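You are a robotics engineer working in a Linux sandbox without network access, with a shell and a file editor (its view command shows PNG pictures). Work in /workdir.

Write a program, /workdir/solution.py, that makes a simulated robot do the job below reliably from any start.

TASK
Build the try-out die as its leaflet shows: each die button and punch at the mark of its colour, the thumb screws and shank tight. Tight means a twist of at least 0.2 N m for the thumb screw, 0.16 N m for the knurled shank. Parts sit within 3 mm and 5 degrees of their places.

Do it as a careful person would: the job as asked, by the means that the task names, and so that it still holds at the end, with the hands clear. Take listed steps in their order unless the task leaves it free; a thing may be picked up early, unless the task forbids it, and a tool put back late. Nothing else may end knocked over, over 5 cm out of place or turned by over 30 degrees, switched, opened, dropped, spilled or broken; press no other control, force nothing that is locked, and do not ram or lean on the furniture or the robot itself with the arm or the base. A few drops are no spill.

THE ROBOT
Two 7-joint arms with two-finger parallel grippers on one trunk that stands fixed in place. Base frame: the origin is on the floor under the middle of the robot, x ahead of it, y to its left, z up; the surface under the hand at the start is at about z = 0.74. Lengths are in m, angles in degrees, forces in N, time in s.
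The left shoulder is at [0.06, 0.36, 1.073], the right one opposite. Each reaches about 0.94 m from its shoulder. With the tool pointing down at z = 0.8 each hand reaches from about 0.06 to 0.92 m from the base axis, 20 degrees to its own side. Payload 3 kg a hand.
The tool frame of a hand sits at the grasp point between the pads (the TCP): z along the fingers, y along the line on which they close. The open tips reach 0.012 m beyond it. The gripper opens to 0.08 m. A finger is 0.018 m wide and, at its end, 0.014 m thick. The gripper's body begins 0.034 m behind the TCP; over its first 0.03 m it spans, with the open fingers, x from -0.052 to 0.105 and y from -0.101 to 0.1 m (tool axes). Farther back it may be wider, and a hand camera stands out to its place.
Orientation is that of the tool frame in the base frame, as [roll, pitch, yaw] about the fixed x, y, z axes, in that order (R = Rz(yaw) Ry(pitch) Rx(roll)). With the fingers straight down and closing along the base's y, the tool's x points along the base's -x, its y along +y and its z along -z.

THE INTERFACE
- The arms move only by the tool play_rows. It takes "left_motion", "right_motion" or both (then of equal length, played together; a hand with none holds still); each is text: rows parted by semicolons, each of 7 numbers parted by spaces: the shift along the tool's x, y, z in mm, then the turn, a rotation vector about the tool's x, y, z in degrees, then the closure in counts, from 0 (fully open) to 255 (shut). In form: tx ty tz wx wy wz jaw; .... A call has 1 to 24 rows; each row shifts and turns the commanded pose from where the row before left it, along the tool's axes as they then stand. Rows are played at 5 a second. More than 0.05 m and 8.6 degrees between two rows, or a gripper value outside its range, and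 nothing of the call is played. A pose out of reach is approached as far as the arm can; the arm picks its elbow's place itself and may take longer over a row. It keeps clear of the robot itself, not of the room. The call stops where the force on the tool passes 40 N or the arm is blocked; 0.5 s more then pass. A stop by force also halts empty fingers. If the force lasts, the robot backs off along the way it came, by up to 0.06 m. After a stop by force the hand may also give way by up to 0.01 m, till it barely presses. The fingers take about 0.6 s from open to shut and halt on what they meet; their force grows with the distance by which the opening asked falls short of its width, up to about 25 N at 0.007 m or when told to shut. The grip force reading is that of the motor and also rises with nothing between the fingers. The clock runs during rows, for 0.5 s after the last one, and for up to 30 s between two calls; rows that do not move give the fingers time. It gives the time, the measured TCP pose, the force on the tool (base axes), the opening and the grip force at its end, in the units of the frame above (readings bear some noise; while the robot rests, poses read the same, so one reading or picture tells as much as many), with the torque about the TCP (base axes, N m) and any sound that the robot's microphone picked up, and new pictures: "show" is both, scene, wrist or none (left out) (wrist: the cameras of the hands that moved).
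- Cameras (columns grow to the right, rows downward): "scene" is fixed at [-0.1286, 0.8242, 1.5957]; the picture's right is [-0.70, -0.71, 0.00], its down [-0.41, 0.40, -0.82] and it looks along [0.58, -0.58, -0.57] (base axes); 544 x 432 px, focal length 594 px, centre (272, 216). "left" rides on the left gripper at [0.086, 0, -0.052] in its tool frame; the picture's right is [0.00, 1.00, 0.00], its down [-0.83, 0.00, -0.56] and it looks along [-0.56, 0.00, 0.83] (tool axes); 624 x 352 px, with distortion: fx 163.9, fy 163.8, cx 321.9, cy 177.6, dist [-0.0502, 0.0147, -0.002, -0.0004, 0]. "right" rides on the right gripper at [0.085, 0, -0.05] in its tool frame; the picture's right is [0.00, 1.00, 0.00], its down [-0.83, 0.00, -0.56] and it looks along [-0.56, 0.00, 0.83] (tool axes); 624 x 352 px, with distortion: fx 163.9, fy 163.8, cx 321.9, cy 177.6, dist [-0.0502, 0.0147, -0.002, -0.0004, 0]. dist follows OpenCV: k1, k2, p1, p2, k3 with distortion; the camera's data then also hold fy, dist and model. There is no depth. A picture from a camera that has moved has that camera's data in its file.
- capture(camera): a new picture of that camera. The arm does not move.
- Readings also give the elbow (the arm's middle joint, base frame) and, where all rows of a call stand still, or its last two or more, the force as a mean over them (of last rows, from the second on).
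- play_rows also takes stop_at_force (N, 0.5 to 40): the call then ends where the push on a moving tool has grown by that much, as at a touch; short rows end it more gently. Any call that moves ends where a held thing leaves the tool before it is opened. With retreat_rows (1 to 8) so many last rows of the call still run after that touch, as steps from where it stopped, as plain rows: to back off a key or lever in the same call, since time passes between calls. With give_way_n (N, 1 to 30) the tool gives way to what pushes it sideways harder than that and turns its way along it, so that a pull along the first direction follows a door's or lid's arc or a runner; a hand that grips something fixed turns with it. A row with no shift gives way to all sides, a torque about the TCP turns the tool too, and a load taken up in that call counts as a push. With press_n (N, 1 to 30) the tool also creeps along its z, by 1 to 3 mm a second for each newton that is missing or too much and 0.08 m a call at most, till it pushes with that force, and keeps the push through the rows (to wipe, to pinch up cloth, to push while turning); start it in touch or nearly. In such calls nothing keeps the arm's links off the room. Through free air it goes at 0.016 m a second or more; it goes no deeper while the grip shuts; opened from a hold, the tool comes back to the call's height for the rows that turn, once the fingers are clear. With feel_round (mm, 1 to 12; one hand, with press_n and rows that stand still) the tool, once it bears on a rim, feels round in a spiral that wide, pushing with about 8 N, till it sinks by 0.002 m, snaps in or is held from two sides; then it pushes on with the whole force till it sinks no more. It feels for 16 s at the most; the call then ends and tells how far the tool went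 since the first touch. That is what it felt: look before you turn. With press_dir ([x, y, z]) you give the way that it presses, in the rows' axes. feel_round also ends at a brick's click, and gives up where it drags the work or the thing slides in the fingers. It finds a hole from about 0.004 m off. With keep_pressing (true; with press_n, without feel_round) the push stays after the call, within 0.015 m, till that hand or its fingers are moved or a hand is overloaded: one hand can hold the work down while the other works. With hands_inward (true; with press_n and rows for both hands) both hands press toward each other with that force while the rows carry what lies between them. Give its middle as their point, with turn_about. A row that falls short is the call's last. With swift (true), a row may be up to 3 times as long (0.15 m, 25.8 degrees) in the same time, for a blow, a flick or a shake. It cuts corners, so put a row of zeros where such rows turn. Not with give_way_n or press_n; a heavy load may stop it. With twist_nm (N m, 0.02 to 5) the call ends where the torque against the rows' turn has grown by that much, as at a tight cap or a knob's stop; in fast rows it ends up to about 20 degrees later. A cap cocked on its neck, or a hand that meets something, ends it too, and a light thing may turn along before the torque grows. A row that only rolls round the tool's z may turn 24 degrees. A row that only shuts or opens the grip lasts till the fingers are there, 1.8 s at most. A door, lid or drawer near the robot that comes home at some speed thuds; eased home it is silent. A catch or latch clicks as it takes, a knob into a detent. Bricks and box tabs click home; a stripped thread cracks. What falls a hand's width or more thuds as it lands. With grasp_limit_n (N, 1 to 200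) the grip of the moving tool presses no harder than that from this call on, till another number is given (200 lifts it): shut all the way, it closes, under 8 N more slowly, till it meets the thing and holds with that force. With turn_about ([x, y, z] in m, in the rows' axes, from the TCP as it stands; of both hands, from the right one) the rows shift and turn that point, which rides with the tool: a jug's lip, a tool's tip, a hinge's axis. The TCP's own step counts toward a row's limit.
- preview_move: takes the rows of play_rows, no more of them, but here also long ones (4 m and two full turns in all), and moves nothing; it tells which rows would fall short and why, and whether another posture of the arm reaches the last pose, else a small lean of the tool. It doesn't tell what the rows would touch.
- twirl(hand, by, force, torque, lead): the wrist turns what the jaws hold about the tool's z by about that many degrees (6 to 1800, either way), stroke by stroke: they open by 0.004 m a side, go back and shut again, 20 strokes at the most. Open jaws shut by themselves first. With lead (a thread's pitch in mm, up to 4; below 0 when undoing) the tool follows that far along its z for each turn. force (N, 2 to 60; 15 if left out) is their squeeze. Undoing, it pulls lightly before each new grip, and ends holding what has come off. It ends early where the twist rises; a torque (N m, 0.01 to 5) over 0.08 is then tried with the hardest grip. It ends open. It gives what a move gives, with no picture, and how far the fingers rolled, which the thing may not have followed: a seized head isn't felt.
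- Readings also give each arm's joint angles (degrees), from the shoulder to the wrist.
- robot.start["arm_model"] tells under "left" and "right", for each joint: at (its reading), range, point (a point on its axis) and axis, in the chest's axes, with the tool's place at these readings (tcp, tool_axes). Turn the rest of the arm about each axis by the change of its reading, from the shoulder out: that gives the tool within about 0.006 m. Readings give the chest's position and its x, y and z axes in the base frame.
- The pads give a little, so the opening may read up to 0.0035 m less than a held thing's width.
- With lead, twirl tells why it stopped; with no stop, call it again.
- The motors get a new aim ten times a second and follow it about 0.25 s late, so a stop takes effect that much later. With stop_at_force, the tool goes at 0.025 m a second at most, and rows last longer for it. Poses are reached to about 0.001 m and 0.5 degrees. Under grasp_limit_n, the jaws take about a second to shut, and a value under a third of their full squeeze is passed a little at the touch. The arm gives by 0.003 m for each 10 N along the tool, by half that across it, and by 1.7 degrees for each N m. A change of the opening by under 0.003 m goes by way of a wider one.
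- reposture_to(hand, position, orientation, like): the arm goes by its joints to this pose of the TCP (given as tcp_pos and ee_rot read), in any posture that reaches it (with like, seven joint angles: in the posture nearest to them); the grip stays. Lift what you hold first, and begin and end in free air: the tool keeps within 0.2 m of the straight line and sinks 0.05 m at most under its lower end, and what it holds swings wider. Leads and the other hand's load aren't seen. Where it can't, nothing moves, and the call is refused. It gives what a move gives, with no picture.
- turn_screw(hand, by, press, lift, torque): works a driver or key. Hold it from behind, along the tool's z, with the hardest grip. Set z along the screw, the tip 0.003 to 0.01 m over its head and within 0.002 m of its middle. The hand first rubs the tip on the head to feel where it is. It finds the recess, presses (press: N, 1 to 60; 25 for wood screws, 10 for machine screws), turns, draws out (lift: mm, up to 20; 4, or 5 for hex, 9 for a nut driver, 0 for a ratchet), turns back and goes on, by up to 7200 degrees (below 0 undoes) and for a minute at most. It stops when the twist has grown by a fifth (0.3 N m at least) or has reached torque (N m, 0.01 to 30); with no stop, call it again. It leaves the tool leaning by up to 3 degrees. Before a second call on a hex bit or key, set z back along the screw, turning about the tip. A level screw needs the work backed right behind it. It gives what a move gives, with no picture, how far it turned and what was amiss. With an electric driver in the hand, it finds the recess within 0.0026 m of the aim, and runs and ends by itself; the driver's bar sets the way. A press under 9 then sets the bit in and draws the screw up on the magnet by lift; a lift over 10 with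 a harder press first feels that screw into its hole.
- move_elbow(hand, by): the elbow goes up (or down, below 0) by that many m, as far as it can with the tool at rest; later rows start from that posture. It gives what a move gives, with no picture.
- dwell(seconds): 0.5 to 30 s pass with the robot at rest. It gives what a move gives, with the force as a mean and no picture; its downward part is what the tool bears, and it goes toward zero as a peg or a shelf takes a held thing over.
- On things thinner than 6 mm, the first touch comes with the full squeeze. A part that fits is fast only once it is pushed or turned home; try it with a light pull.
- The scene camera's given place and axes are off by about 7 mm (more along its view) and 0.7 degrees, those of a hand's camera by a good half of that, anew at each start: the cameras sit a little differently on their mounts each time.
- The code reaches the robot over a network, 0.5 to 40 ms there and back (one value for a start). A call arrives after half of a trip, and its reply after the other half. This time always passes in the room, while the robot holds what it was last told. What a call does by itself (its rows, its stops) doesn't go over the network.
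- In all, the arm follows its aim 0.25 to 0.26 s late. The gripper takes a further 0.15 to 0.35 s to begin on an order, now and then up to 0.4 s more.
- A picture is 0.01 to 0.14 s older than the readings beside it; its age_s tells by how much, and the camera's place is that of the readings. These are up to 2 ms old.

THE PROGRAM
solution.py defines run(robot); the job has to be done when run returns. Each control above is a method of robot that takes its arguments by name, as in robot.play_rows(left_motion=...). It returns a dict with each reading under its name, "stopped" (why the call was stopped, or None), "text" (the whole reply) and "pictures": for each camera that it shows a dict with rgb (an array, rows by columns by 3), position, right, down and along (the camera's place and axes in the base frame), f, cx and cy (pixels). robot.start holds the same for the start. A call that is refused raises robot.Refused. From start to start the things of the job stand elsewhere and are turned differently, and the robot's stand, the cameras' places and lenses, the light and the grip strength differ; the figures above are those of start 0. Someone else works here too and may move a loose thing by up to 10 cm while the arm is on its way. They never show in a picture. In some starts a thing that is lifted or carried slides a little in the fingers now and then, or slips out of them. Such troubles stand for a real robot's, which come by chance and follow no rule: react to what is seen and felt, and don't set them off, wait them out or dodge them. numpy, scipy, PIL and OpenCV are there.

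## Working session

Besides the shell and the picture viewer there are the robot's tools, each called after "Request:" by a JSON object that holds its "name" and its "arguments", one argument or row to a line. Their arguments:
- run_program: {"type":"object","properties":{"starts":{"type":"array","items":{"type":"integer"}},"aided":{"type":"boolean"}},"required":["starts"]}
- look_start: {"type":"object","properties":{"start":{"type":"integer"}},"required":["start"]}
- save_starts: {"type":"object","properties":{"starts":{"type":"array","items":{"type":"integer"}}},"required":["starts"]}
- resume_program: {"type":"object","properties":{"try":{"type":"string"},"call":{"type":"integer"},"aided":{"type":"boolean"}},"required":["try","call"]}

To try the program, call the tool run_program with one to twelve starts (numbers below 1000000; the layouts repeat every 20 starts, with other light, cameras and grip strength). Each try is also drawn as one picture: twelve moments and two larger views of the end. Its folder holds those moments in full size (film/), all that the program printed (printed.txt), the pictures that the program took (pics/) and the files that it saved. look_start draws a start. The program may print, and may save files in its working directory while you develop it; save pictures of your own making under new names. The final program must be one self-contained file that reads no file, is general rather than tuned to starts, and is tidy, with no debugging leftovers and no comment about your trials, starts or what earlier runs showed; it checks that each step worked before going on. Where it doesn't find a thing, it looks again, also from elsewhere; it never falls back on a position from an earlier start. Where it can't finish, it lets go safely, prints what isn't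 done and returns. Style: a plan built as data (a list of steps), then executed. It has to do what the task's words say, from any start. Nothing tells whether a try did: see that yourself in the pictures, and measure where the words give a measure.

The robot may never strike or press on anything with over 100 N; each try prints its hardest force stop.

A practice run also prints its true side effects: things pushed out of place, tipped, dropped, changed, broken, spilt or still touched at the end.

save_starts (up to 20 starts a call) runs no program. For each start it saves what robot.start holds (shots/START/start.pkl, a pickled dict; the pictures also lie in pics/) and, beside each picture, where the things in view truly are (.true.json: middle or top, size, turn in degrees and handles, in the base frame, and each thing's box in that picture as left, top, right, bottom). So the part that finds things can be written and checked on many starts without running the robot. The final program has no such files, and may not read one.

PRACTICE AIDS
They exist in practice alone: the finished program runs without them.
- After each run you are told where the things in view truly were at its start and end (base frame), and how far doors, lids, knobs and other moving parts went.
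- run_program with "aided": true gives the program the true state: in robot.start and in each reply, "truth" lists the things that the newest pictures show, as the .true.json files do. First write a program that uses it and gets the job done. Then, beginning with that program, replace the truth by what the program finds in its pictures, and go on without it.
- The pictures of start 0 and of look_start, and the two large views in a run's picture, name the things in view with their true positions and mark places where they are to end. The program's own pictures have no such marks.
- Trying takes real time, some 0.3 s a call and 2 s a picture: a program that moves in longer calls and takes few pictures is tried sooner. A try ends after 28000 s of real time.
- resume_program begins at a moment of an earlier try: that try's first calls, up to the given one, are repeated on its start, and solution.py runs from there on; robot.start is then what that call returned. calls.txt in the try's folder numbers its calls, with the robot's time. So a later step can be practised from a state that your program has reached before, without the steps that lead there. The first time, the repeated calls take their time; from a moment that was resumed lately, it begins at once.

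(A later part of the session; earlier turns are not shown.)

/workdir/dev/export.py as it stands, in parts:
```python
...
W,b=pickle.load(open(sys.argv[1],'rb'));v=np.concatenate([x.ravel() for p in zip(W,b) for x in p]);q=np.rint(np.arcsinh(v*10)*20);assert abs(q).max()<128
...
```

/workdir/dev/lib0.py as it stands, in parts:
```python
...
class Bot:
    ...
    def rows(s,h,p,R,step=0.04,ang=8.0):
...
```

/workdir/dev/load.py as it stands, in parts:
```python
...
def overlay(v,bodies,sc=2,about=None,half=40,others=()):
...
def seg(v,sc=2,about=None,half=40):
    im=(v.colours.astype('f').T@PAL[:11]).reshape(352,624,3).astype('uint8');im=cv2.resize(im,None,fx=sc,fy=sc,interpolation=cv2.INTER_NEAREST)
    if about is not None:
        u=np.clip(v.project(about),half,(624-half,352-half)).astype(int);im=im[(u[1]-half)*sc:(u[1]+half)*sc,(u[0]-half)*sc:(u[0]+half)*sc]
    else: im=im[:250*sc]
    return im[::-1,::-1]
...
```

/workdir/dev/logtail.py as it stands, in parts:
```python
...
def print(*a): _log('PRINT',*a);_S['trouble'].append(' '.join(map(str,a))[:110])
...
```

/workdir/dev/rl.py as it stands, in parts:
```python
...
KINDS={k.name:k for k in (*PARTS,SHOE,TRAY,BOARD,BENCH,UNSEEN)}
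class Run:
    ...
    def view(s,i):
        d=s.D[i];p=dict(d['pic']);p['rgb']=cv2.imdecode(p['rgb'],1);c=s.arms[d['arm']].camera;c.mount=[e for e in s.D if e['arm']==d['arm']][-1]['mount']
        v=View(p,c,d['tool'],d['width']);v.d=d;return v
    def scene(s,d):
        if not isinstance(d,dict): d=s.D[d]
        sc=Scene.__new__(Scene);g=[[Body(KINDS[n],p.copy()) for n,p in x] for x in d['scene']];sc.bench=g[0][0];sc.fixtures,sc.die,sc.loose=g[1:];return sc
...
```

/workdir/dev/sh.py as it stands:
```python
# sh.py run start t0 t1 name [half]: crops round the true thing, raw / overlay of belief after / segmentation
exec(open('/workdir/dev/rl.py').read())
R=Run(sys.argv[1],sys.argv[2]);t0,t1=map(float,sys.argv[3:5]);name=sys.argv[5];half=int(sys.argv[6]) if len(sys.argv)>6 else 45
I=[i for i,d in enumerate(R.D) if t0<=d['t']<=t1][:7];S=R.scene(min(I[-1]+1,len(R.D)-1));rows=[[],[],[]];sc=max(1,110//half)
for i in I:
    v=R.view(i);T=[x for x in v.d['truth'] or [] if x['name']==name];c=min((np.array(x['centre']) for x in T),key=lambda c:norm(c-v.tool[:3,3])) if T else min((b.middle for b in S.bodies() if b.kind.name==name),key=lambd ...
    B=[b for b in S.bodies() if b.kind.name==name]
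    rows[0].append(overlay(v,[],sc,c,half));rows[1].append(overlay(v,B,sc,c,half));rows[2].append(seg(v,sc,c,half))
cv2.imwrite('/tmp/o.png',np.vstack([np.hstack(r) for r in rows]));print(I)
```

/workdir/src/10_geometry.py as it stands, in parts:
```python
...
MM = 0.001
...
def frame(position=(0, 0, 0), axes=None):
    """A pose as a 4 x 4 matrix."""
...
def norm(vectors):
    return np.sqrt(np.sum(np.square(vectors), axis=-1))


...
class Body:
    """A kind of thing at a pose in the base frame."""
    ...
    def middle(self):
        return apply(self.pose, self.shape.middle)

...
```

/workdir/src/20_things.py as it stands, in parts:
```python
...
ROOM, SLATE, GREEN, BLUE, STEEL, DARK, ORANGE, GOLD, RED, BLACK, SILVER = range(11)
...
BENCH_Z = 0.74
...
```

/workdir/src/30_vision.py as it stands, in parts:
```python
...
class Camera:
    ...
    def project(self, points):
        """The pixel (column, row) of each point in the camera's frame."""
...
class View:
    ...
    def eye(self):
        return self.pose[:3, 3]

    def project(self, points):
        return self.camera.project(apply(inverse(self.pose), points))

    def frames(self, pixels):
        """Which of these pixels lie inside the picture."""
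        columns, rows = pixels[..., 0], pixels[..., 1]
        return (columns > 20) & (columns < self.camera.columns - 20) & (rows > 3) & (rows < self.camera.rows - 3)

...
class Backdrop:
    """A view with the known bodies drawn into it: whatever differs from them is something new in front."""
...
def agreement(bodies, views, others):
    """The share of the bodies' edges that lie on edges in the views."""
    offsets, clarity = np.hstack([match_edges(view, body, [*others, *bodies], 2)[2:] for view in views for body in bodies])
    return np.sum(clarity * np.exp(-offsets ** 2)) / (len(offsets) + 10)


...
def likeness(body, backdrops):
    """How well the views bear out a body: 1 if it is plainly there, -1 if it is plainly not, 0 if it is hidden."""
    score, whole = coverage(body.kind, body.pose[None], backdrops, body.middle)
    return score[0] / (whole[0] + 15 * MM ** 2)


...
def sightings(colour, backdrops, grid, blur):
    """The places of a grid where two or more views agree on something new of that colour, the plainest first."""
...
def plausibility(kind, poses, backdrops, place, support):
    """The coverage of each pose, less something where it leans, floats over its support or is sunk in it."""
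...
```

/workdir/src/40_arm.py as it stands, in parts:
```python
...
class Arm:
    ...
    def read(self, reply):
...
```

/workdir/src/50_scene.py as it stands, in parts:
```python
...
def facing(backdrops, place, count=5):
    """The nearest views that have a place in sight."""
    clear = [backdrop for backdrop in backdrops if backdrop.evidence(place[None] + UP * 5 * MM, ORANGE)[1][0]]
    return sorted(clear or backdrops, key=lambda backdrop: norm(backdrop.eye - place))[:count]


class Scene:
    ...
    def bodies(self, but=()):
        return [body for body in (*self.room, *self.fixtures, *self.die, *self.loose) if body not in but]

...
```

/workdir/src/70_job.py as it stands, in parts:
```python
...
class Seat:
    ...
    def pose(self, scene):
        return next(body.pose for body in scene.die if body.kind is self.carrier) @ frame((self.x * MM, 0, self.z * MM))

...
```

```bash
cd /workdir; cat src/30_vision.py; cat dev/t11.py
```

```text
# ------------------------------------------------------------------ pictures

DULL, BRIGHT, BORE = range(3)  # metal is bright where it mirrors what is above it
BENCH_TINT = 0.908, 1.0, 1.057


@functools.cache
def network():
    """The layers of a small convolutional network that tells what each pixel shows: weights and biases."""
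    values = np.sinh(np.frombuffer(zlib.decompress(base64.b64decode(NETWORK)), np.int8) / 20) / 10
    layers = []
    for shape in [(3, 3, 12, 24)] + [(3, 3, 24, 24)] * 6 + [(24, 13)]:
        weights, biases, values = np.split(values.astype(np.float32), [np.prod(shape), np.prod(shape) + shape[-1]])
        layers.append((weights.reshape(shape), biases))
    return layers


def recognise(rgb):
    """For each pixel of a picture: how likely each colour is, and whether it is dull, bright or a bore."""
    def convolve(image, layer):
        (weights, biases), (rows, columns) = network()[layer], image.shape[:2]
        padded = np.pad(image, ((1, 1), (1, 1), (0, 0)))
        return np.maximum(sum(padded[i:i + rows, j:j + columns] @ weights[i, j] for i, j in np.ndindex(3, 3)) + biases, 0)

    def level(image, depth):
        fine = convolve(image, min(1 + depth, 3))
        if depth == 4:
            return fine
        coarse = level(cv2.resize(fine, None, fx=0.5, fy=0.5), depth + 1)
        return convolve(fine + cv2.resize(coarse, fine.shape[1::-1], interpolation=cv2.INTER_NEAREST), max(6 - depth, 4))

    shades = np.log((rgb + 10) / 100) @ np.array([[1 / 3, 4, 0], [1 / 3, -4, -4], [1 / 3, 0, 4]], np.float32)
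    quarters = np.concatenate([shades[i::2, j::2] for i, j in np.ndindex(2, 2)], -1)
    weights, biases = network()[-1]
    verdicts = np.moveaxis(level(convolve(quarters, 0), 0) @ weights + biases, -1, 0)
    odds = np.exp([cv2.resize(np.clip(verdict, -60, 60), rgb.shape[1::-1]).ravel() for verdict in verdicts])
    bright, bore = odds[-2:] / (1 + odds[-2:])
    return np.float16(odds[:-2] / odds[:-2].sum(0)), np.float16([1 - bright, bright * (1 - bore), bore])


class Camera:
    """A hand camera: its lens, its colour cast, and where it sits on the tool."""

    def __init__(self, picture, tool):
        self.focal, self.centre = np.array([picture["f"], picture["fy"]]), np.array([picture["cx"], picture["cy"]])
        self.distortion = np.array(picture["dist"], float)
        axes = Rotation.from_matrix(np.transpose([picture[key] for key in ("right", "down", "along")])).as_matrix()
        self.mount = inverse(tool) @ frame(picture["position"], axes)
        self.rows, self.columns = picture["rgb"].shape[:2]
        pixels = np.indices((self.rows, self.columns))[::-1].reshape(2, -1).T
        flat = cv2.undistortPoints(((pixels - self.centre) / self.focal)[:, None], np.eye(3), self.distortion)[:, 0]
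        self.rays = unit(np.c_[flat, np.ones(len(flat))]).astype(np.float32)
        self.whites = [np.median(picture["rgb"][-14:, self.columns // 3:-self.columns // 3] + 1.0, axis=(0, 1))]

    @property
    def cast(self):
        """How white looks in this camera, by the white body of the hand and then by the first views of the bench."""
        return np.median([white / white.mean() for white in self.whites[:20]], 0).astype(np.float32)

    def project(self, points):
        """The pixel (column, row) of each point in the camera's frame."""
        depth = np.maximum(points[..., 2], MM)
        x, y = np.clip(points[..., 0] / depth, -3, 3), np.clip(points[..., 1] / depth, -3, 3)
        k1, k2, p1, p2, k3 = self.distortion
        r2 = x * x + y * y
        radial = 1 + r2 * (k1 + r2 * (k2 + r2 * k3)) + 2 * p1 * y + 2 * p2 * x
        return np.stack([x * radial + p2 * r2, y * radial + p1 * r2], -1) * self.focal + self.centre


class View:
    """One picture of a hand camera."""

    def __init__(self, picture, camera, tool, opening):
        self.camera, self.tool = camera, tool
        self.fingers = Body(fingers(round(opening / MM)), tool)
        rgb = picture["rgb"].astype(np.float32)
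        balanced = rgb * 120 / np.median(rgb + 1) / camera.cast
        self.light = (balanced / 120) ** 2.2
        self.colours, self.sheens = recognise(balanced)
        bench = rgb.reshape(-1, 3)[self.colours[SLATE] > 0.5]
        if len(bench) > 8000:
            camera.whites.append(np.mean(bench + 1, 0) / BENCH_TINT)

    @property
    def pose(self):
        return self.tool @ self.camera.mount

    @property
    def eye(self):
        return self.pose[:3, 3]

    def project(self, points):
        return self.camera.project(apply(inverse(self.pose), points))

    def frames(self, pixels):
        """Which of these pixels lie inside the picture."""
        columns, rows = pixels[..., 0], pixels[..., 1]
        return (columns > 20) & (columns < self.camera.columns - 20) & (rows > 3) & (rows < self.camera.rows - 3)

    def behind_hand(self, rays):
        """How far each ray runs till it meets the camera's own hand (inf: it passes)."""
        return np.where(rays @ self.tool[:3, 2] < 0.33, 0, self.fingers.hit(self.eye, rays, 1.5 * MM))

    def light_at(self, pixels):
        return cv2.remap(self.light, pixels.astype(np.float32), None, cv2.INTER_CUBIC)


class Backdrop:
    """A view with the known bodies drawn into it: whatever differs from them is something new in front."""

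    def __init__(self, view, bodies):
        self.view, self.eye = view, view.eye
        self.rays = view.camera.rays @ view.pose[:3, :3].T.astype(np.float32)
        self.depth = view.behind_hand(self.rays)
        self.colour = np.full(len(self.rays), ROOM, np.uint8)
        self.votes = {}
        for body in bodies:
            self.add(body)

    def add(self, body):
        depth = body.hit(self.eye, self.rays, MM if body.kind.is_round else 0)
        nearer = depth < self.depth
        self.depth[nearer], self.colour[nearer] = depth[nearer], body.kind.colour
        self.votes = {}
        if body.kind in BARE_STEEL:
            self.add(Body(BARE_STEEL[body.kind], body.pose))

    def evidence(self, points, colour, sheens=None):
        """For each point: whether it is in sight, and how its pixel speaks for (1) or against (-1) that colour."""
        view = self.view
        if colour not in self.votes:
            wanted, known = np.float32([view.colours[colour], np.take_along_axis(view.colours, self.colour[None], 0)[0]])
            if colour == BLACK:  # it is easily taken for the dark plate
                wanted += view.colours[DARK] * np.where(self.colour == DARK, 0.23, 0.7)
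                known[self.colour == DARK] = 0
            self.votes = {colour: np.where(self.colour == colour, 0.3 * wanted, 1.3 * wanted - 0.7 * known) - 0.3}
        pixels = view.project(points)
        seen = view.frames(pixels)
        index = np.rint(pixels).astype(int) @ (1, view.camera.columns) * seen
        seen &= norm(points - self.eye) < self.depth[index] + 2 * MM
        votes = self.votes[colour][index] * seen
        if sheens is not None:
            mirrors_bench = (sheens == DULL) & (colour == SILVER)
            votes *= np.where(votes > 0, 0.3 + 0.7 * view.sheens[sheens, index], 1 - 0.7 * mirrors_bench)
        return seen & (self.colour[index] != colour), votes


# ------------------------------------------------------------------ fitting shapes to pictures

def freedom(x=0.0, y=0.0, z=0.0, roll=0.0, pitch=0.0, yaw=0.0, axes=np.eye(3)):
    """The steps by which a pose may be off: mm along and degrees about the given axes, one to a row."""
    return np.r_[x * MM, y * MM, z * MM, np.radians([roll, pitch, yaw])][:, None] * np.kron(np.eye(2), axes.T)


MOUNT_FREEDOM = freedom(4, 4, 10, 0.7, 0.7, 0.7)


def match_edges(view, body, others, span):
    """The body's edge points in a view, their normals, how far along them an edge is seen, and how clearly."""
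    eye = view.eye
    points, tangents = body.outline(eye)
    rays, ranges = unit(points - eye), norm(points - eye)
    seen = view.frames(view.project(points)) & (view.behind_hand(rays) > ranges)
    for other in others:
        if other is not body and seen.any():
            seen &= other.hit(eye, rays) > ranges - 2 * MM
    if not seen.any():
        return np.zeros((0, 3)), np.zeros((0, 2)), np.zeros(0), np.zeros(0)
    points, pixels = points[seen], view.project(points[seen])
    normals = unit(view.project(points + tangents[seen] * MM / 10) - pixels)[:, ::-1] * (-1, 1)
    offsets = np.arange(-span - 1, span + 1.1, 0.5)
    light = view.light_at(pixels[:, None] + offsets[:, None] * normals[:, None])
    slope = norm(light[:, 2:] - light[:, :-2])
    before, here, after = slope[:, :-2], slope[:, 1:-1], slope[:, 2:]
    contrast = here / (norm(light[:, 2:-2]) + 0.15) * ((here > before) & (here >= after))
    best = np.arange(len(points)), np.argmax(contrast * np.exp(-(offsets[2:-2] / span) ** 2), 1)
    shift = 0.25 * (before - after)[best] / np.minimum((before - 2 * here + after)[best], -1e-9)
    clarity = contrast[best] ** 2 / (contrast[best] ** 2 + 0.08 ** 2)
    return points, normals, offsets[2:-2][best[1]] + np.clip(shift, -0.25, 0.25), clarity


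def align(groups, views, others, spans, cameras=()):
    """Moves each group of bodies, and the mounts of the given cameras, till the edges lie on those in the views.

    groups: pairs of (bodies that move as one, their freedom). spans: how many pixels are searched in each round.
    """
    freedoms = [free for _, free in groups] + [MOUNT_FREEDOM] * len(cameras)
    others = [*others, *(body for bodies, _ in groups for body in bodies)]
    total = np.zeros(6 * len(freedoms))
    for span in spans:
        normal, pull = np.eye(len(total)), -total
        for view, (index, (bodies, free)) in itertools.product(views, enumerate(groups)):
            for body in bodies:
                points, normals, offsets, clarity = match_edges(view, body, others, span)
                moved = view.project(points[:, None] + np.eye(3) * 1e-5) - view.project(points)[:, None]
                slope = np.einsum("nij,nj->ni", moved, normals) / 1e-5
                effect = np.zeros((len(points), len(freedoms), 6))
                effect[:, index] = np.c_[slope, np.cross(points - bodies[0].middle, slope)] @ free.T
                if view.camera in cameras:
                    slope, local = slope @ view.pose[:3, :3], apply(inverse(view.pose), points)
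                    column = len(groups) + cameras.index(view.camera)
                    effect[:, column] = -np.c_[slope, np.cross(local, slope)] @ MOUNT_FREEDOM.T
                effect = effect.reshape(len(points), len(total))
                weight = clarity / (1 + (offsets / (0.3 * span)) ** 2) / max(span / 1.5, 1) ** 2
                normal, pull = normal + effect.T @ (effect * weight[:, None]), pull + effect.T @ (weight * offsets)
        change = np.linalg.solve(normal, pull)
        total += change
        steps = [part @ free for part, free in zip(change.reshape(-1, 6), freedoms)]
        for (bodies, _), step in zip(groups, steps):
            move_together(bodies, nudged(frame(bodies[0].middle), step) @ shifted(bodies[0].pose, -bodies[0].middle))
        for camera, step in zip(cameras, steps[len(groups):]):
            camera.mount = camera.mount @ nudged(np.eye(4), step)


def agreement(bodies, views, others):
    """The share of the bodies' edges that lie on edges in the views."""
    offsets, clarity = np.hstack([match_edges(view, body, [*others, *bodies], 2)[2:] for view in views for body in bodies])
    return np.sum(clarity * np.exp(-offsets ** 2)) / (len(offsets) + 10)


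def lock_on(bodies, free, views, others, guesses=()):
    """Aligns bodies that move as one: from where they are, else also from poses round about. Gives the agreement."""
    def aligned(pose, span):
        move_together(bodies, pose)
        align([(bodies, free)], views, others, np.geomspace(span, 1.5, 4 + span // 3))
        return agreement(bodies, views, others), bodies[0].pose

    before, dice = bodies[0].pose, np.random.default_rng(0)
    share, pose = aligned(before, 4)
    if share < 0.6:
        guesses = [before, *guesses, *(nudged(before, step) for step in dice.normal(size=(8, 6)) @ free)]
        rival = max((aligned(guess, 18) for guess in guesses), key=lambda option: option[0])
        if rival[0] > share + 0.04:
            share, pose = rival
    move_together(bodies, pose)
    return share


def coverage(kind, poses, backdrops, place):
    """For each pose near a place: the area that looks like the kind less the area that does not, and the area in sight."""
    every = 1 + len(kind.shape.skin[0]) // 450
    points, normals, bores = (samples[::every] for samples in kind.shape.skin)
    points, normals = apply(poses, points), normals @ np.swapaxes(poses[:, :3, :3], 1, 2)
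    score, whole = 0, 0
    for backdrop in backdrops:
        to_eye = backdrop.eye - points
        squareness = np.einsum("psk,psk->ps", to_eye, normals)
        area = np.maximum(squareness, 0) / norm(to_eye) ** 3
        sheens = np.where(bores, BORE, 2 * squareness * normals[..., 2] > to_eye[..., 2]) if kind.is_round else None
        seen, votes = backdrop.evidence(points, kind.colour, sheens)
        score, whole = score + np.sum(area * votes, 1), whole + np.sum(area * seen, 1)
    patch = every * kind.shape.spacing ** 2 / sum(norm(backdrop.eye - place) ** -2 for backdrop in backdrops)
    return score * patch, whole * patch


def likeness(body, backdrops):
    """How well the views bear out a body: 1 if it is plainly there, -1 if it is plainly not, 0 if it is hidden."""
    score, whole = coverage(body.kind, body.pose[None], backdrops, body.middle)
    return score[0] / (whole[0] + 15 * MM ** 2)


def is_there(body, backdrops):
    """Whether the views bear out a body, and at least two of them each by itself."""
    return likeness(body, backdrops) > 0.25 and sum(likeness(body, [backdrop]) > 0.2 for backdrop in backdrops) > 1


def sightings(colour, backdrops, grid, blur):
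    """The places of a grid where two or more views agree on something new of that colour, the plainest first."""
    votes, voters, loudest = 0, 0.3, 0
    for backdrop in backdrops:
        seen, value = backdrop.evidence(grid, colour)
        weight = np.minimum(0.25 / norm(grid - backdrop.eye), 1) ** 2
        votes, voters, loudest = votes + weight * value, voters + weight * seen, np.maximum(loudest, weight * value)
    share = ndimage.gaussian_filter(np.maximum((votes - loudest) / voters, 0), blur)
    peaks = (share == ndimage.maximum_filter(share, np.round(4 * np.array(blur) + 1).astype(int))) & (share > 0.02)
    return grid[peaks][np.argsort(-share[peaks])]


def slant(kind, poses):
    """By how many degrees each pose is off standing or lying on a flat place."""
    offs = np.degrees(np.arccos(np.clip(poses[:, 2, 2:3], -1, 1))) - (0, *kind.lies, 180)
    return offs[np.arange(len(offs)), np.abs(offs).argmin(1)]


def plausibility(kind, poses, backdrops, place, support):
    """The coverage of each pose, less something where it leans, floats over its support or is sunk in it."""
    shape, score = kind.shape, coverage(kind, poses, backdrops, place)[0]
    if support:
        feelers = apply(poses, np.vstack([shape.hull[::3], np.linspace(shape.low, shape.high, 9) * UP]))
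        gap = np.min([body.distance(feelers, 20 * MM) for body in support], axis=(0, 2))
        score -= 0.15 * np.abs(score) * (np.abs(slant(kind, poses)) > 5) + np.maximum(np.abs(gap) - MM, 0) * shape.reach
    return score


def best_poses(kind, seeds, free, backdrops, support, rounds=14):
    """Improves the likeliest of these poses by random trials. Gives those that differ, the best first."""
    shape, dice, place = kind.shape, np.random.default_rng(0), apply(seeds[0], kind.shape.middle)
    poses, scores = seeds, plausibility(kind, seeds, backdrops, place, support)
    for size, count in zip(np.geomspace(1, 0.1, rounds), np.geomspace(24, 4, rounds).astype(int)):
        order = np.argsort(-scores)
        best_of_each_tilt = np.sort(np.unique(np.round(poses[order, 2, 2] * 2.6), return_index=True)[1])
        order = np.r_[order[best_of_each_tilt], np.delete(order, best_of_each_tilt)][:count]
        tried = np.repeat(poses[order], 100 // len(order), 0)
        steps = dice.normal(size=(len(tried), 6)) * (dice.random((len(tried), 6)) < 0.7) @ free * size
        middles = apply(tried, [shape.middle])[:, 0] + steps[:, :3]
        tried[:, :3, :3] = Rotation.from_rotvec(steps[:, 3:]).as_matrix() @ tried[:, :3, :3]
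        slight = np.radians(slant(kind, tried))[:, None]
        righting = unit(np.cross(tried[:, :3, 2], UP)) * slight * (np.abs(slight) * shape.reach < 4 * MM)
        tried[:, :3, :3] = Rotation.from_rotvec(righting).as_matrix() @ tried[:, :3, :3]
        tried[:, :3, 3] = middles - tried[:, :3, :3] @ shape.middle
        rated = np.c_[scores[order], plausibility(kind, tried, backdrops, place, support).reshape(len(order), -1)]
        tried = np.concatenate([poses[order, None], tried.reshape(len(order), -1, 4, 4)], 1)
        poses, scores = tried[np.arange(len(order)), rated.argmax(1)], rated.max(1)
    poses = poses[np.argsort(-scores)]
    ends = apply(poses, [shape.low * UP, shape.high * UP]).reshape(-1, 6)
    return [pose for index, pose in enumerate(poses) if np.all(norm(ends[:index] - ends[index]) > 4 * MM)]
# replays the close inspections of an aided run: RUN_START[_view]
exec(open('/workdir/dev/rl.py').read())
import re
def groups(r,s):
    L=open(f'/workdir/runs/{int(r):03d}_start{s}/log.txt').read().split('\n');V=[];name=None
    for l in L:
        if m:=re.search(r'\. view (\d+)',l): V.append(int(m[1]))
        if m:=re.search(r'holds (\w+) ([a-z ]+) \[(.*?)\]',l): yield V[-3:],KINDS[m[2]],np.array(m[3].split(),float)*MM,m[1]
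def judge(sc,truth,place,kind):
    o=[];T=[t for t in truth if t['name'] in KINDS and t['name']!='die shoe']
    for p in sc.loose:
        if norm((p.middle-place)[:2])>.12 or p.kind is SHANK: continue
        c=[t for t in T if t['name']==p.kind.name]
        if not c: continue
        t=min(c,key=lambda t:norm(p.middle-t['centre']));e=(p.middle-t['centre'])/MM;main=p.kind is kind and norm(p.middle-place)<.02;dt=min(abs(p.tilt-t['tilt']),abs(180-p.tilt-t['tilt']) if p.kind.ends_alike else 999)
        if norm(e)>(1.5 if main else 5) or dt>(4 if main else 20): o.append(f"{'*'*int(main)}{p.kind.name} e{e.round(1)} T{p.tilt:.0f}/{t['tilt']}")
    return o
if __name__=='__main__':
  for n in sys.argv[1:]:
    r,s,*only=n.split('_');R=Run(r,s);t0=time.process_time();k=0
    for V,kind,pos,held in groups(r,s):
        if only and str(V[-1]) not in only: continue
        sc=R.scene(V[0]);views=[R.view(i) for i in V];ex=min((p for p in sc.loose if p.kind is kind),key=lambda p:norm(p.pose[:3,3]-pos));known=list(sc.loose);truth=max((v.d['truth'] or [] for v in views),key=len)
        if not only and held=='False' and ex.tilt<3 and kind.colour not in(SILVER,BLACK,STEEL): continue
        sc.find_parts(views,ex.middle,.12);k+=1;o=judge(sc,truth,ex.middle,kind)
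        new=[p for p in sc.loose if p.kind is kind and p not in known and norm(p.middle-ex.middle)<.04]
        if not new: o.append('NOT FOUND')
        elif kind is SHANK and norm(new[0].middle-ex.middle)>.0015: o.append('shank '+str((new[0].middle-ex.middle)/MM))
        lost=collections.Counter(p.kind.name for p in known)-collections.Counter(p.kind.name for p in sc.loose)
        if lost: o.append('lost '+str(list(lost)))
        if o: print(n,V[-1],kind.name,held,'|',*o,flush=True)
    print(n,k,'%.0fs'%(time.process_time()-t0))
```

```bash
cd /workdir; export OMP_NUM_THREADS=1; python dev/sh.py 024 112 1020 1085 "black punch" 45
```

```text
[132, 133, 134, 135, 136, 137, 138]
```

```bash
cd /workdir; export OMP_NUM_THREADS=1; cat > /tmp/a.py <<'E'
exec(open('/workdir/dev/rl.py').read())
R=Run(24,112)
I=[i for i,d in enumerate(R.D) if 992<=d['t']<=1084.1];print(I)
S=R.scene(I[0]);rows=[[],[],[]];c=np.array([.681,-.003,.769])
for i in I:
    v=R.view(i);px=v.project(c);T=[x for x in v.d['truth'] or [] if x['name']=='black punch']
    print(i,v.d['t'],v.eye.round(3),px.round(),round(norm(v.eye-c),3),[(t['centre'],t['tilt']) for t in T])
    if v.frames(px) and norm(v.eye-c)<.4:
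        rows[0].append(overlay(v,[],4,c,25));rows[1].append(overlay(v,S.bodies(),4,c,25));rows[2].append(seg(v,4,c,25))
cv2.imwrite('/tmp/o.png',np.vstack([np.hstack(r) for r in rows]))
print([(b.kind.name,b.middle.round(3)) for b in S.bodies()])
E
python /tmp/a.py
```

```text
[127, 128, 129, 130, 131, 132, 133, 134, 135, 136, 137, 138, 139, 140, 141, 142, 143, 144, 145]
127 1000.3 [ 0.6  -0.1   0.94] [496. -86.] 0.214 [([0.681, -0.003, 0.769], 0)]
128 1003.3 [ 0.57 -0.01  0.94] [430. 101.] 0.2 [([0.681, -0.003, 0.769], 0)]
129 1010.1 [ 0.67 -0.01  0.91] [343.  54.] 0.137 [([0.681, -0.003, 0.769], 0)]
130 1013.7 [0.67 0.08 0.89] [332. 184.] 0.145 [([0.681, -0.003, 0.769], 0)]
131 1017.5 [ 0.6  -0.02  0.89] [460.  41.] 0.141 [([0.681, -0.003, 0.769], 0)]
132 1022.9 [0.51 0.13 0.96] [292. 220.] 0.288 [([0.681, -0.003, 0.769], 0)]
133 1026.9 [0.51 0.33 0.96] [-106.   69.] 0.422 [([0.681, -0.003, 0.769], 0)]
134 1032.2 [0.72 0.41 0.98] [307. 268.] 0.468 [([0.681, -0.003, 0.769], 0)]
135 1035.4 [0.72 0.27 0.98] [304. 231.] 0.345 [([0.681, -0.003, 0.769], 0)]
136 1038.6 [0.72 0.12 0.98] [296. 170.] 0.247 [([0.681, -0.003, 0.769], 0)]
137 1049.0 [ 0.51 -0.67  0.96] [526. 274.] 0.711 [([0.681, -0.003, 0.769], 0)]
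138 1052.6 [ 0.51 -0.47  0.96] [476. 258.] 0.529 [([0.681, -0.003, 0.769], 0)]
139 1056.2 [ 0.51 -0.27  0.96] [608. 112.] 0.367 [([0.681, -0.003, 0.769], 0)]
140 1060.5 [ 0.51 -0.07  0.96] [313. 203.] 0.263 [([0.681, -0.003, 0.769], 0)]
141 1066.4 [ 0.72 -0.02  0.98] [285.  45.] 0.213 [([0.681, -0.003, 0.769], 0)]
142 1073.9 [ 0.72 -0.17  0.98] [346. 189.] 0.269 [([0.681, -0.003, 0.769], 0)]
143 1077.1 [ 0.72 -0.31  0.98] [340. 241.] 0.373 [([0.681, -0.003, 0.769], 0)]
144 1080.8 [ 0.72 -0.46  0.98] [336. 274.] 0.504 [([0.681, -0.003, 0.769], 0)]
145 1084.0 [ 0.72 -0.6   0.98] [334. 294.] 0.635 [([0.681, -0.003, 0.769], 0)]
[('bench', array([ 0.73, -0.11,  0.72])), ('leaflet', array([ 0.89, -0.11,  0.83])), ('walls and shelf', array([ 0.53, -0.06,  1.04])), ('parts tray', array([0.66, 0.24, 0.77])), ('plate board', array([ 0.69, -0.45,  0.75])), ('die shoe', array([ 0.6 , -0.12,  0.79])), ('gold die button', array([ 0.6 , -0.09,  0.76])), ('black die button', array([ 0.6 , -0.12,  0.76])), ('silver die button', array([ 0.6 , -0.14,  0.76])), ('brass collar', array([ 0.6 , -0.04,  0.77])), ('brass collar', array([ 0.6 , -0.19,  0.77])), ('guide plate', array([ 0.6 , -0.12,  0.78])), ('die spring', array([ 0.6 , -0.04,  0.8 ])), ('die spring', array([ 0.6 , -0.19,  0.8 ])), ('punch plate', array([ 0.6 , -0.12,  0.82])), ('gold punch', array([ 0.6 , -0.09,  0.81])), ('thumb screw', array([0.63, 0.15, 0.78])), ('top plate', array([ 0.69, -0.45,  0.78])), ('silver punch', array([0.76, 0.34, 0.77])), ('knurled shank', array([0.67, 0.23, 0.77])), ('thumb screw', array([0.68, 0.15, 0.78])), ('black punch', array([ 0.67, -0.03,  0.76]))]
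```

View /tmp/o.png

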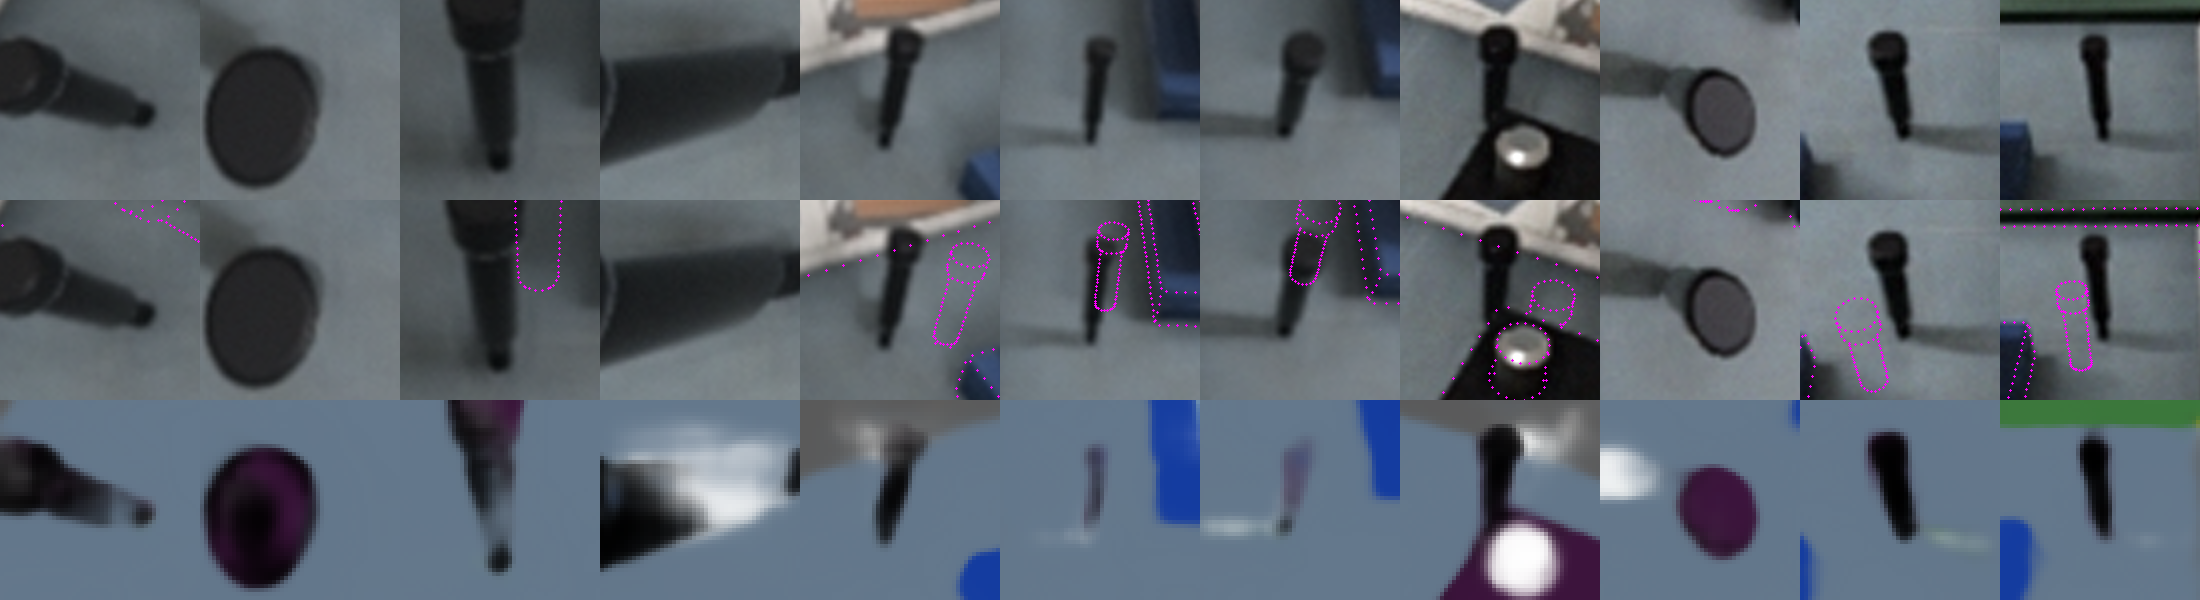

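```bash
cd /workdir; export OMP_NUM_THREADS=1; cat > /tmp/a.py <<'E'
exec(open('/workdir/dev/rl.py').read())
R=Run(24,112);c=np.array([.681,-.003,.769]);K=KINDS['black punch']
for I in [129,130,131],range(132,146):
    S=R.scene(I[0]);S.loose=[p for p in S.loose if p.kind is not K];V=[R.view(i) for i in I]
    B=[Backdrop(v,S.bodies()) for v in V];p=Body(K,frame(c-K.shape.middle))
    grid=S.grid(4*MM,np.arange(6,126,6)*MM)
    print(sightings(BLACK,B,grid,(1,1,1))[:6].round(3))
    near=facing(B,c);print(likeness(p,near),[round(likeness(p,[b]),2) for b in near],agreement([p],[b.view for b in near],S.bodies()),plausibility(K,p.pose[None],near,c,[S.bench]),p.pose[:3,3],BENCH_Z)
E
python /tmp/a.py; cat dev/label.py dev/train.py dev/export.py; ls -la data | head -30; du -sh data runs; df -h . | tail -1; free -m
```

```text
[[ 0.68 -0.    0.79]
 [ 0.68 -0.    0.75]]
0.11733863815283811 [np.float64(0.36), np.float64(0.05), np.float64(0.03)] 0.3653176900100952 [0.] [ 0.68 -0.    0.74] 0.74
[[ 0.68 -0.    0.78]
 [ 0.6  -0.11  0.84]
 [ 0.61 -0.1   0.83]
 [ 0.59 -0.08  0.81]
 [ 0.58 -0.11  0.82]]
0.14876075094272712 [np.float64(0.25), np.float64(-0.56), np.float64(0.48), np.float64(0.57), np.float64(0.12)] 0.7457922266959727 [0.] [ 0.68 -0.    0.74] 0.74
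# label.py N (survey data of layout N) | RUN_START (an aided run)
exec(open('/workdir/dev/t9.py').read().split("if __name__")[0])
exec(open('/workdir/dev/rl.py').read().split('\n',1)[1])
def labels(v,B,unsure=()):
    "class + 16*bright + 32*bore; 15 = ignore"
    rays=v.camera.rays@v.pose[:3,:3].T.astype('f');eye=v.eye;depth=np.full(len(rays),np.inf,'f');lab=np.zeros(len(rays),'uint8')
    for b in B+[Body(BARE_STEEL[b.kind],b.pose) for b in B if b.kind in BARE_STEEL]:
        d=b.hit(eye,rays);m=d<depth+1e-6
        if not m.any(): continue
        depth[m]=d[m];c=np.full(m.sum(),b.kind.colour,'uint8')
        if b.kind.is_round:
            L=apply(inverse(b.pose),eye+rays[m]*d[m,None]);side=np.zeros(len(L),bool)
            for x,y,z0,z1,r in b.shape.rounds: side|=(np.abs(norm(L[:,:2])-r)<5e-5)&(L[:,2]>z0)&(L[:,2]<z1)
            n=np.where(side[:,None],unit(L*(1,1,0)),UP)@b.pose[:3,:3].T;R=rays[m]
            c+=(16*((R-2*np.sum(R*n,1)[:,None]*n)[:,2]>0)).astype('uint8')
            for x,y,z0,z1,r in b.shape.holes: c+=(32*(~side&(norm(L[:,:2])<r)&(L[:,2]<z1+1e-4))).astype('uint8')
        if b.kind is LEAFLET_STAND: c[apply(inverse(b.pose),eye+rays[m]*d[m,None])[:,0]>.002]=15
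        lab[m]=c
    for b in unsure: lab[b.hit(eye,rays,.004)<depth]=15
    lab[v.fingers.hit(eye,rays,2.5*MM)<depth-.004]=15;lab[v.fingers.hit(eye,rays,0)<depth]=15;lab[v.fingers.hit(eye,rays,-2.5*MM)<depth]=0
    lab[rays@v.tool[:3,2]<.33]=15
    return lab.reshape(v.rgb.shape[:2])
def pack(v): return np.clip(v.rgb*.8+.5,0,255).astype('uint8')
@functools.cache
def blob(r): return Kind('x',0,Shape(rounds=[(0,0,-r,r,r)]))
FIT={}
def fitted(R,k,t):
    key=(k.name,*t['centre'],t['tilt']);c=np.array(t['centre'])
    if key not in FIT:
        I=[i for i,d in enumerate(R.D) if any(s['name']==k.name and s['centre']==t['centre'] for s in d['truth'] or [])];I=sorted(I,key=lambda i:norm(R.D[i]['tool'][:3,3]-c))[:6];V=[R.view(i) for i in I];sc=R.scene(len(R.D)-1);O=sc.room[:2]+sc.fixtures;D=[Backdrop(v,O) for v in V]
        P=np.array([frame(c)@turn('z',a)@turn('y',t['tilt'])@frame(-k.shape.middle) for a in range(0,360,3)]);s=coverage(k,P,D,c)[0];b=max((Body(k,P[j]) for j in np.argsort(-s)[:16]),key=lambda b:agreement([b],V,O))
        a,l=agreement([b],V,O),likeness(b,D);FIT[key]=b if a>.3 and l>.15 else None;print(' fit',key,len(I),'%.2f %.2f'%(a,l))
    return FIT[key]
def run_bodies(R):
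    "for each view: (view, sure bodies, unsure bodies) or None"
    C=collections.defaultdict(list);last=R.scene(len(R.D)-1)
    for i,d in enumerate(R.D):
        for n,p in [x for g in (d['scene'] or [])[2:] for x in g]: C[n].append(Body(KINDS[n],p))
        for e in R.D[max(i-1,0):i+2]:
            if e['load'] and d['load']: C[e['load'][0]].append(Body(KINDS[e['load'][0]],d['tool']@e['load'][1]))
    for i,d in enumerate(R.D):
        if len(d['truth'] or [])<16: yield None;continue
        v=R.view(i);B=last.room[:2]+last.fixtures;U=[];T=list(d['truth'])
        for t in T:
            if t['name'] not in KINDS: continue
            k=KINDS[t['name']];c=np.array(t['centre']);dt=lambda b:min(abs(b.tilt-t['tilt']),abs(180-b.tilt-t['tilt']) if k.ends_alike else 99)
            near=[b for b in C[k.name] if norm(b.middle-c)<.002 and dt(b)<4 and (k.is_round or abs(wrapped(heading(b.pose[:,0])-t['yaw'],180))<2)]
            if t['tilt']<=1 or t['tilt']>=179: B.append(Body(k,frame(c)@turn('z',t['yaw'])@turn('x',180*(t['tilt']>90))@frame(-k.shape.middle)))
            elif near: B.append(Body(k,min(near,key=lambda b:norm(b.middle-c)+dt(b)*MM/3).pose))
            elif t['tilt']<=4: B.append(Body(k,frame(c)@turn('z',t['yaw'])@frame(-k.shape.middle)))
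            elif k.is_round and not (d['load'] and d['load'][0]==k.name) and (b:=fitted(R,k,t)): B.append(Body(k,b.pose))
            else: U.append(Body(blob(round(k.shape.reach/MM)),frame(c)))
        if all(t['name']!=SHANK.name for t in T):
            if d['load'] and d['load'][0]==SHANK.name: B.append(Body(SHANK,d['tool']@d['load'][1]))
            else:
                w=[Body(SHANK,p) for e in R.D[i:i+(4 if d['scene'] and d['scene'][3] else 30)] if e['scene'] for g in e['scene'][2:] for n,p in g if n==SHANK.name]
                w=w or [Body(SHANK,p) for e in R.D[:i] if e['scene'] for g in e['scene'][2:] for n,p in g if n==SHANK.name][-1:]
                if not w: yield None;continue
                if norm(w[0].middle-w[-1].middle)<.003: B.append(w[-1])
                else: U+=[w[0],w[-1]]
        for b in B[4:]:
            if norm(b.middle-v.eye)<.25: align([([b],freedom(.3,.3,.2,yaw=.3))],[v],B,(2,1.5,1.5))
        yield v,B,U
if __name__=='__main__':
  for n in sys.argv[1:]:
    if '_' in n:
        r,s,*T=n.split('_');R=Run(r,s);T=float(T[0]) if T else 1e9;o=[];seen=[]
        for x in run_bodies(R):
            if x and x[0].d['t']>T: break
            if x: o.append(np.dstack([pack(x[0]),labels(*x)]))
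        [cv2.imwrite(f'data/img/r{r}_{s}-{i:03d}.png',a) for i,a in enumerate(o)];print(n,len(R.D),len(o))
    else:
        arms,views,S,G=scene_of(int(n),None);B=S.room[:2]+S.fixtures+S.die+G
        if n=='11': next(g for g in G if g.kind is SHANK).pose=frame((.681,.114,.752))
        [cv2.imwrite(f'data/img/s{n}-{i:03d}.png',np.dstack([pack(v),labels(v,B)])) for i,v in enumerate(views)]
import numpy as np,cv2,glob,sys,time,pickle,os
from scipy.linalg.blas import sgemm
cv2.setNumThreads(0)
def acc(a,b,c): sgemm(1.,b.T,a.T,1.,c.T,overwrite_c=1)
class Net:
    def __init__(s,C,share):
        r=np.random.default_rng(0);s.down=[1,2,3,3,3] if share else [1,2,3,7,8];s.up=[6,5,4,4] if share else [6,5,4,9]
        s.W=[(r.normal(size=(9,12 if i==0 else C,C))*np.sqrt((2 if i not in(4,5,6,9) else 1)/(9*(12 if i==0 else C)))).astype('f') for i in range(7 if share else 10)]+[(r.normal(size=(C,13))*.1).astype('f')]
        s.b=[np.zeros(w.shape[-1],'f') for w in s.W]
    def conv(s,x,i):
        N,H,W,C=x.shape;p=np.zeros((N,H+2,W+2,C),'f');p[:,1:-1,1:-1]=x;p=p.reshape(-1,C);w=s.W[i];O=w.shape[-1];m=len(p)-2*(W+3)
        y=np.empty((len(p),O),'f');y[:]=s.b[i];off=[a*(W+2)+b for a in range(3) for b in range(3)]
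        for a in range(0,m,4096):
            e=min(m,a+4096)
            for k,o in enumerate(off): acc(p[o+a:o+e],w[k],y[a:e])
        y=np.maximum(y.reshape(N,H+2,W+2,O)[:,:H,:W],0)
        def back(g):
            G=np.zeros((N,H+2,W+2,O),'f');np.multiply(g,y>0,out=G[:,:H,:W]);G=G.reshape(-1,O);s.gb[i]+=np.ones(len(G),'f')@G;d=np.zeros_like(p);wt=np.ascontiguousarray(w.transpose(0,2,1))
            for a in range(0,m,4096):
                e=min(m,a+4096)
                for k,o in enumerate(off):
                    s.gW[i][k]+=p[o+a:o+e].T@G[a:e]
                    if i: acc(G[a:e],wt[k],d[o+a:o+e])
            return d.reshape(N,H+2,W+2,C)[:,1:-1,1:-1]
        return y,back
    def level(s,x,l):
        a,b1=s.conv(x,s.down[l])
        if l==4: return a,b1
        c,b2=s.level(pool(a)*.25,l+1);y,b3=s.conv(a+up(c),s.up[l])
        def back(g):
            g=b3(g);return b1(g+up(b2(pool(g))*.25))
        return y,back
    def __call__(s,x):
        a,b1=s.conv(x,0);h,b2=s.level(a,0);hf=h.reshape(-1,h.shape[-1])
        def back(g):
            s.gW=[np.zeros_like(w) for w in s.W];s.gb=[np.zeros_like(w) for w in s.b]
            s.gW[-1]+=(g@hf).T;s.gb[-1]+=g.sum(1);b1(b2((g.T@s.W[-1].T).reshape(h.shape)))
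        return s.W[-1].T@hf.T+s.b[-1][:,None],back
def pool(a): a=a[:,::2]+a[:,1::2];return a[:,:,::2]+a[:,:,1::2]
def up(a): return a.repeat(2,2).repeat(2,1)
MIX=np.array([[1/3,4,0],[1/3,-4,-4],[1/3,0,4]],'f')
def feats(rgb):
    x=np.log((rgb+10)/100).astype('f')@MIX;return np.concatenate([x[:,i::2,j::2] for i in(0,1) for j in(0,1)],-1)
PW=np.array([0,0,0,.15,.25,.3,.1,.8,.5,2,2])
def hard(c): return (c==9)&(cv2.dilate((c==5).astype('uint8'),np.ones((5,5)))>0)
class Stream:
    def __init__(s,files,r,size=2500):
        s.F,s.r,s.pool=files,r,[]
        while len(s.pool)<size: s.more()
    def more(s):
        r=s.r;a=cv2.imread(s.F[r.integers(len(s.F))],-1);c=a[::2,::2,3]&15;p=PW*np.bincount(c.ravel(),minlength=16)[:11]**.5;p[0]=25
        for j in r.choice(11,int(np.clip(p.sum()/14,3,12)),p=p/p.sum()):
            y,x=divmod(r.choice(np.flatnonzero(c==j)),312) if j else (r.uniform(0,130),r.uniform(0,312));s.pool.append((a,2*x,2*y))
        h=np.flatnonzero(hard(c))
        for _ in range(2*(len(h)>25)): y,x=divmod(r.choice(h),312);s.pool.append((a,2*x,2*y))
    def batch(s,n,Z=128):
        r=s.r;X=[];Y=[];size=len(s.pool)
        for _ in range(n):
            a,x,y=s.pool.pop(r.integers(len(s.pool)));z=int(Z*np.exp(r.uniform(-.3,.25))) if r.random()<.3 else Z
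            x=int(np.clip(x+r.uniform(-45,45)-z/2,0,624-z));y=int(np.clip(y+r.uniform(-45,45)-z/2,0,352-z));a=a[y:y+z,x:x+z];im=a[...,:3].astype('f')/.8;l=np.ascontiguousarray(a[...,3])
            if z!=Z: im=np.maximum(cv2.resize(im,(Z,Z),interpolation=cv2.INTER_CUBIC),0);l=cv2.resize(l,(Z,Z),interpolation=cv2.INTER_NEAREST_EXACT)
            if r.random()<.3: im=cv2.GaussianBlur(im,(0,0),r.uniform(.3,1))
            m=(im@np.full((3,1),1/3,'f'));im=np.maximum(m+(im-m)*np.float32(np.exp(r.normal()*.08)),0)
            im=120*cv2.pow(im/120,float(np.exp(r.normal()*.06)))*np.exp(r.normal()*.15+r.normal(size=3)*.012).astype('f')
            if r.random()<.3: im=np.maximum(im+r.standard_normal(im.shape,'f')*np.float32(r.uniform(0,2.5)),0)
            if r.random()<.5: im,l=im[:,::-1],l[:,::-1]
            if r.random()<.4: q=r.integers(4);im,l=np.rot90(im,q),np.rot90(l,q)
            X.append(im);Y.append(l)
        while len(s.pool)<size: s.more()
        s.pool=s.pool[:size+12] if len(s.pool)<2600 else s.pool[:2500]
        return feats(np.array(X)),quarters(np.array(Y))
def quarters(Y): return np.array([Y[:,i::2,j::2].ravel() for i in(0,1) for j in(0,1)])
CW=np.array([.5,1,1,1,1,1,1,2.5,2,3.5,3.5,0,0,0,0,0],'f')
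def loss(z,Y):
    p=np.exp(z[:11]-z[:11].max(0));p/=p.sum(0);i=np.arange(Y.shape[1]);C=Y&15;W=CW[C]/4;g=np.zeros_like(z);g[:11]=p*W.sum(0);L=0
    for y,c,w in zip(Y,np.minimum(C,10),W):
        g[c,i]-=w;m=np.flatnonzero((c>=7)&(w>0));g[11:,m]+=.4*(1/(1+np.exp(-np.clip(z[11:,m],-20,20)))-np.array([y[m]&16>0,y[m]&32>0]))
    return -4*(w*np.log(p[c,i]+1e-9)).mean(),g/len(i)
def evaluate(net,F):
    M=np.zeros(16*11)
    for f in F:
        a=cv2.imread(f,-1)[None,:,8:-8];z=net(feats(a[...,:3].astype('f')/.8))[0][:11].argmax(0);Y=quarters(a[...,3])&15;ok=(Y==Y[0]).all(0);M+=np.bincount(Y[0,ok].astype(int)*11+z[ok],minlength=176)
    M=M.reshape(16,11)[:11];return 'rec '+' '.join('%.0f'%v for v in 100*np.diag(M)/(M.sum(1)+1))+' prec '+' '.join('%.0f'%v for v in 100*np.diag(M)/(M.sum(0)+1))
if __name__=='__main__':
    name,C,share,secs,lr=sys.argv[1],int(sys.argv[2]),int(sys.argv[3]),float(sys.argv[4]),float(sys.argv[5]);net=Net(C,share)
    if len(sys.argv)>6: net.W,net.b=pickle.load(open(sys.argv[6],'rb'))
    F=sorted(glob.glob('/workdir/data/img/*.png'));V=F[5::len(F)//60];r=np.random.default_rng(int(time.time()));F=[f for f in F if f not in V]
    H=[f for f in F if '/r' in f[14:] and hard(cv2.imread(f,-1)[::2,::2,3]&15).sum()>40];print(len(F),len(H),flush=True)
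    T=Stream(F+H*4+[f for f in F if os.environ.get('MORE','@') in f]*3,r)
    P=net.W+net.b;m=[0*p for p in P];v=[0*p for p in P];t0=time.process_time();it=0;Ls=[];nxt=.2
    while (u:=(time.process_time()-t0)/secs)<1:
        x,y=T.batch(6);z,back=net(x);L,g=loss(z,y);back(g);it+=1;Ls.append(L);a=lr*min(1,it/200)*min(1,(1.003-u)*1.3);G=net.gW+net.gb
        k=min(1,1/np.sqrt(sum(float((g*g).sum()) for g in G)))
        for p,g,mm,vv in zip(P,G,m,v):
            g=g*np.float32(k);mm+=.1*(g-mm);vv+=.005*(g*g-vv);p-=np.float32(a)*(mm/(np.sqrt(vv/np.float32(1-.995**it))+1e-8)+.02*p*(p.ndim>1))
            if it%50==0: mm[np.abs(mm)<1e-15]=0;vv[vv<1e-25]=0
        if u>nxt: nxt+=.2;print(it,'%.3f'%np.mean(Ls[-500:]),evaluate(net,V),flush=True);pickle.dump((net.W,net.b),open(f'/workdir/data/{name}.net','wb'))
    print(it,'%.3f'%np.mean(Ls[-500:]),evaluate(net,V));pickle.dump((net.W,net.b),open(f'/workdir/data/{name}.net','wb'))
import pickle,sys,numpy as np,zlib,base64,textwrap
W,b=pickle.load(open(sys.argv[1],'rb'));v=np.concatenate([x.ravel() for p in zip(W,b) for x in p]);q=np.rint(np.arcsinh(v*10)*20);assert abs(q).max()<128
t=base64.b64encode(zlib.compress(q.astype('int8').tobytes(),9)).decode();L=[t[i:i+120] for i in range(0,len(t),120)]
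open('/workdir/src/90_network.py','w').write('\n\n# ------------------------------------------------------------------ the weights of network(), packed\n\nNETWORK = """\n'+'\n'.join(L)+'\n"""\n');print(len(v),len(L),v.std())
total 904
drwxr-xr-x  3 agent agent   4096 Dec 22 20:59 .
drwxr-xr-x 11 agent agent   4096 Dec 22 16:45 ..
-rw-r--r--  1 agent agent  59018 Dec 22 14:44 a.net
-rw-r--r--  1 agent agent  59018 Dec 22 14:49 a1.net
-rw-r--r--  1 agent agent  49971 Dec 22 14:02 b.net
-rw-r--r--  1 agent agent  59018 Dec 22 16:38 c.net
-rw-r--r--  1 agent agent 137427 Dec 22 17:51 d.net
-rw-r--r--  1 agent agent 137427 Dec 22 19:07 e.net
-rw-r--r--  1 agent agent 137427 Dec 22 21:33 f.net
drwxr-xr-x  2 agent agent 258048 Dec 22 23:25 img
2.0G	data
7.2G	runs
/dev/vda        252G   15G   67G  18% /
               total        used        free      shared  buff/cache   available
Mem:            3984         478        2583          13        1181        3506
Swap:              0           0           0
```

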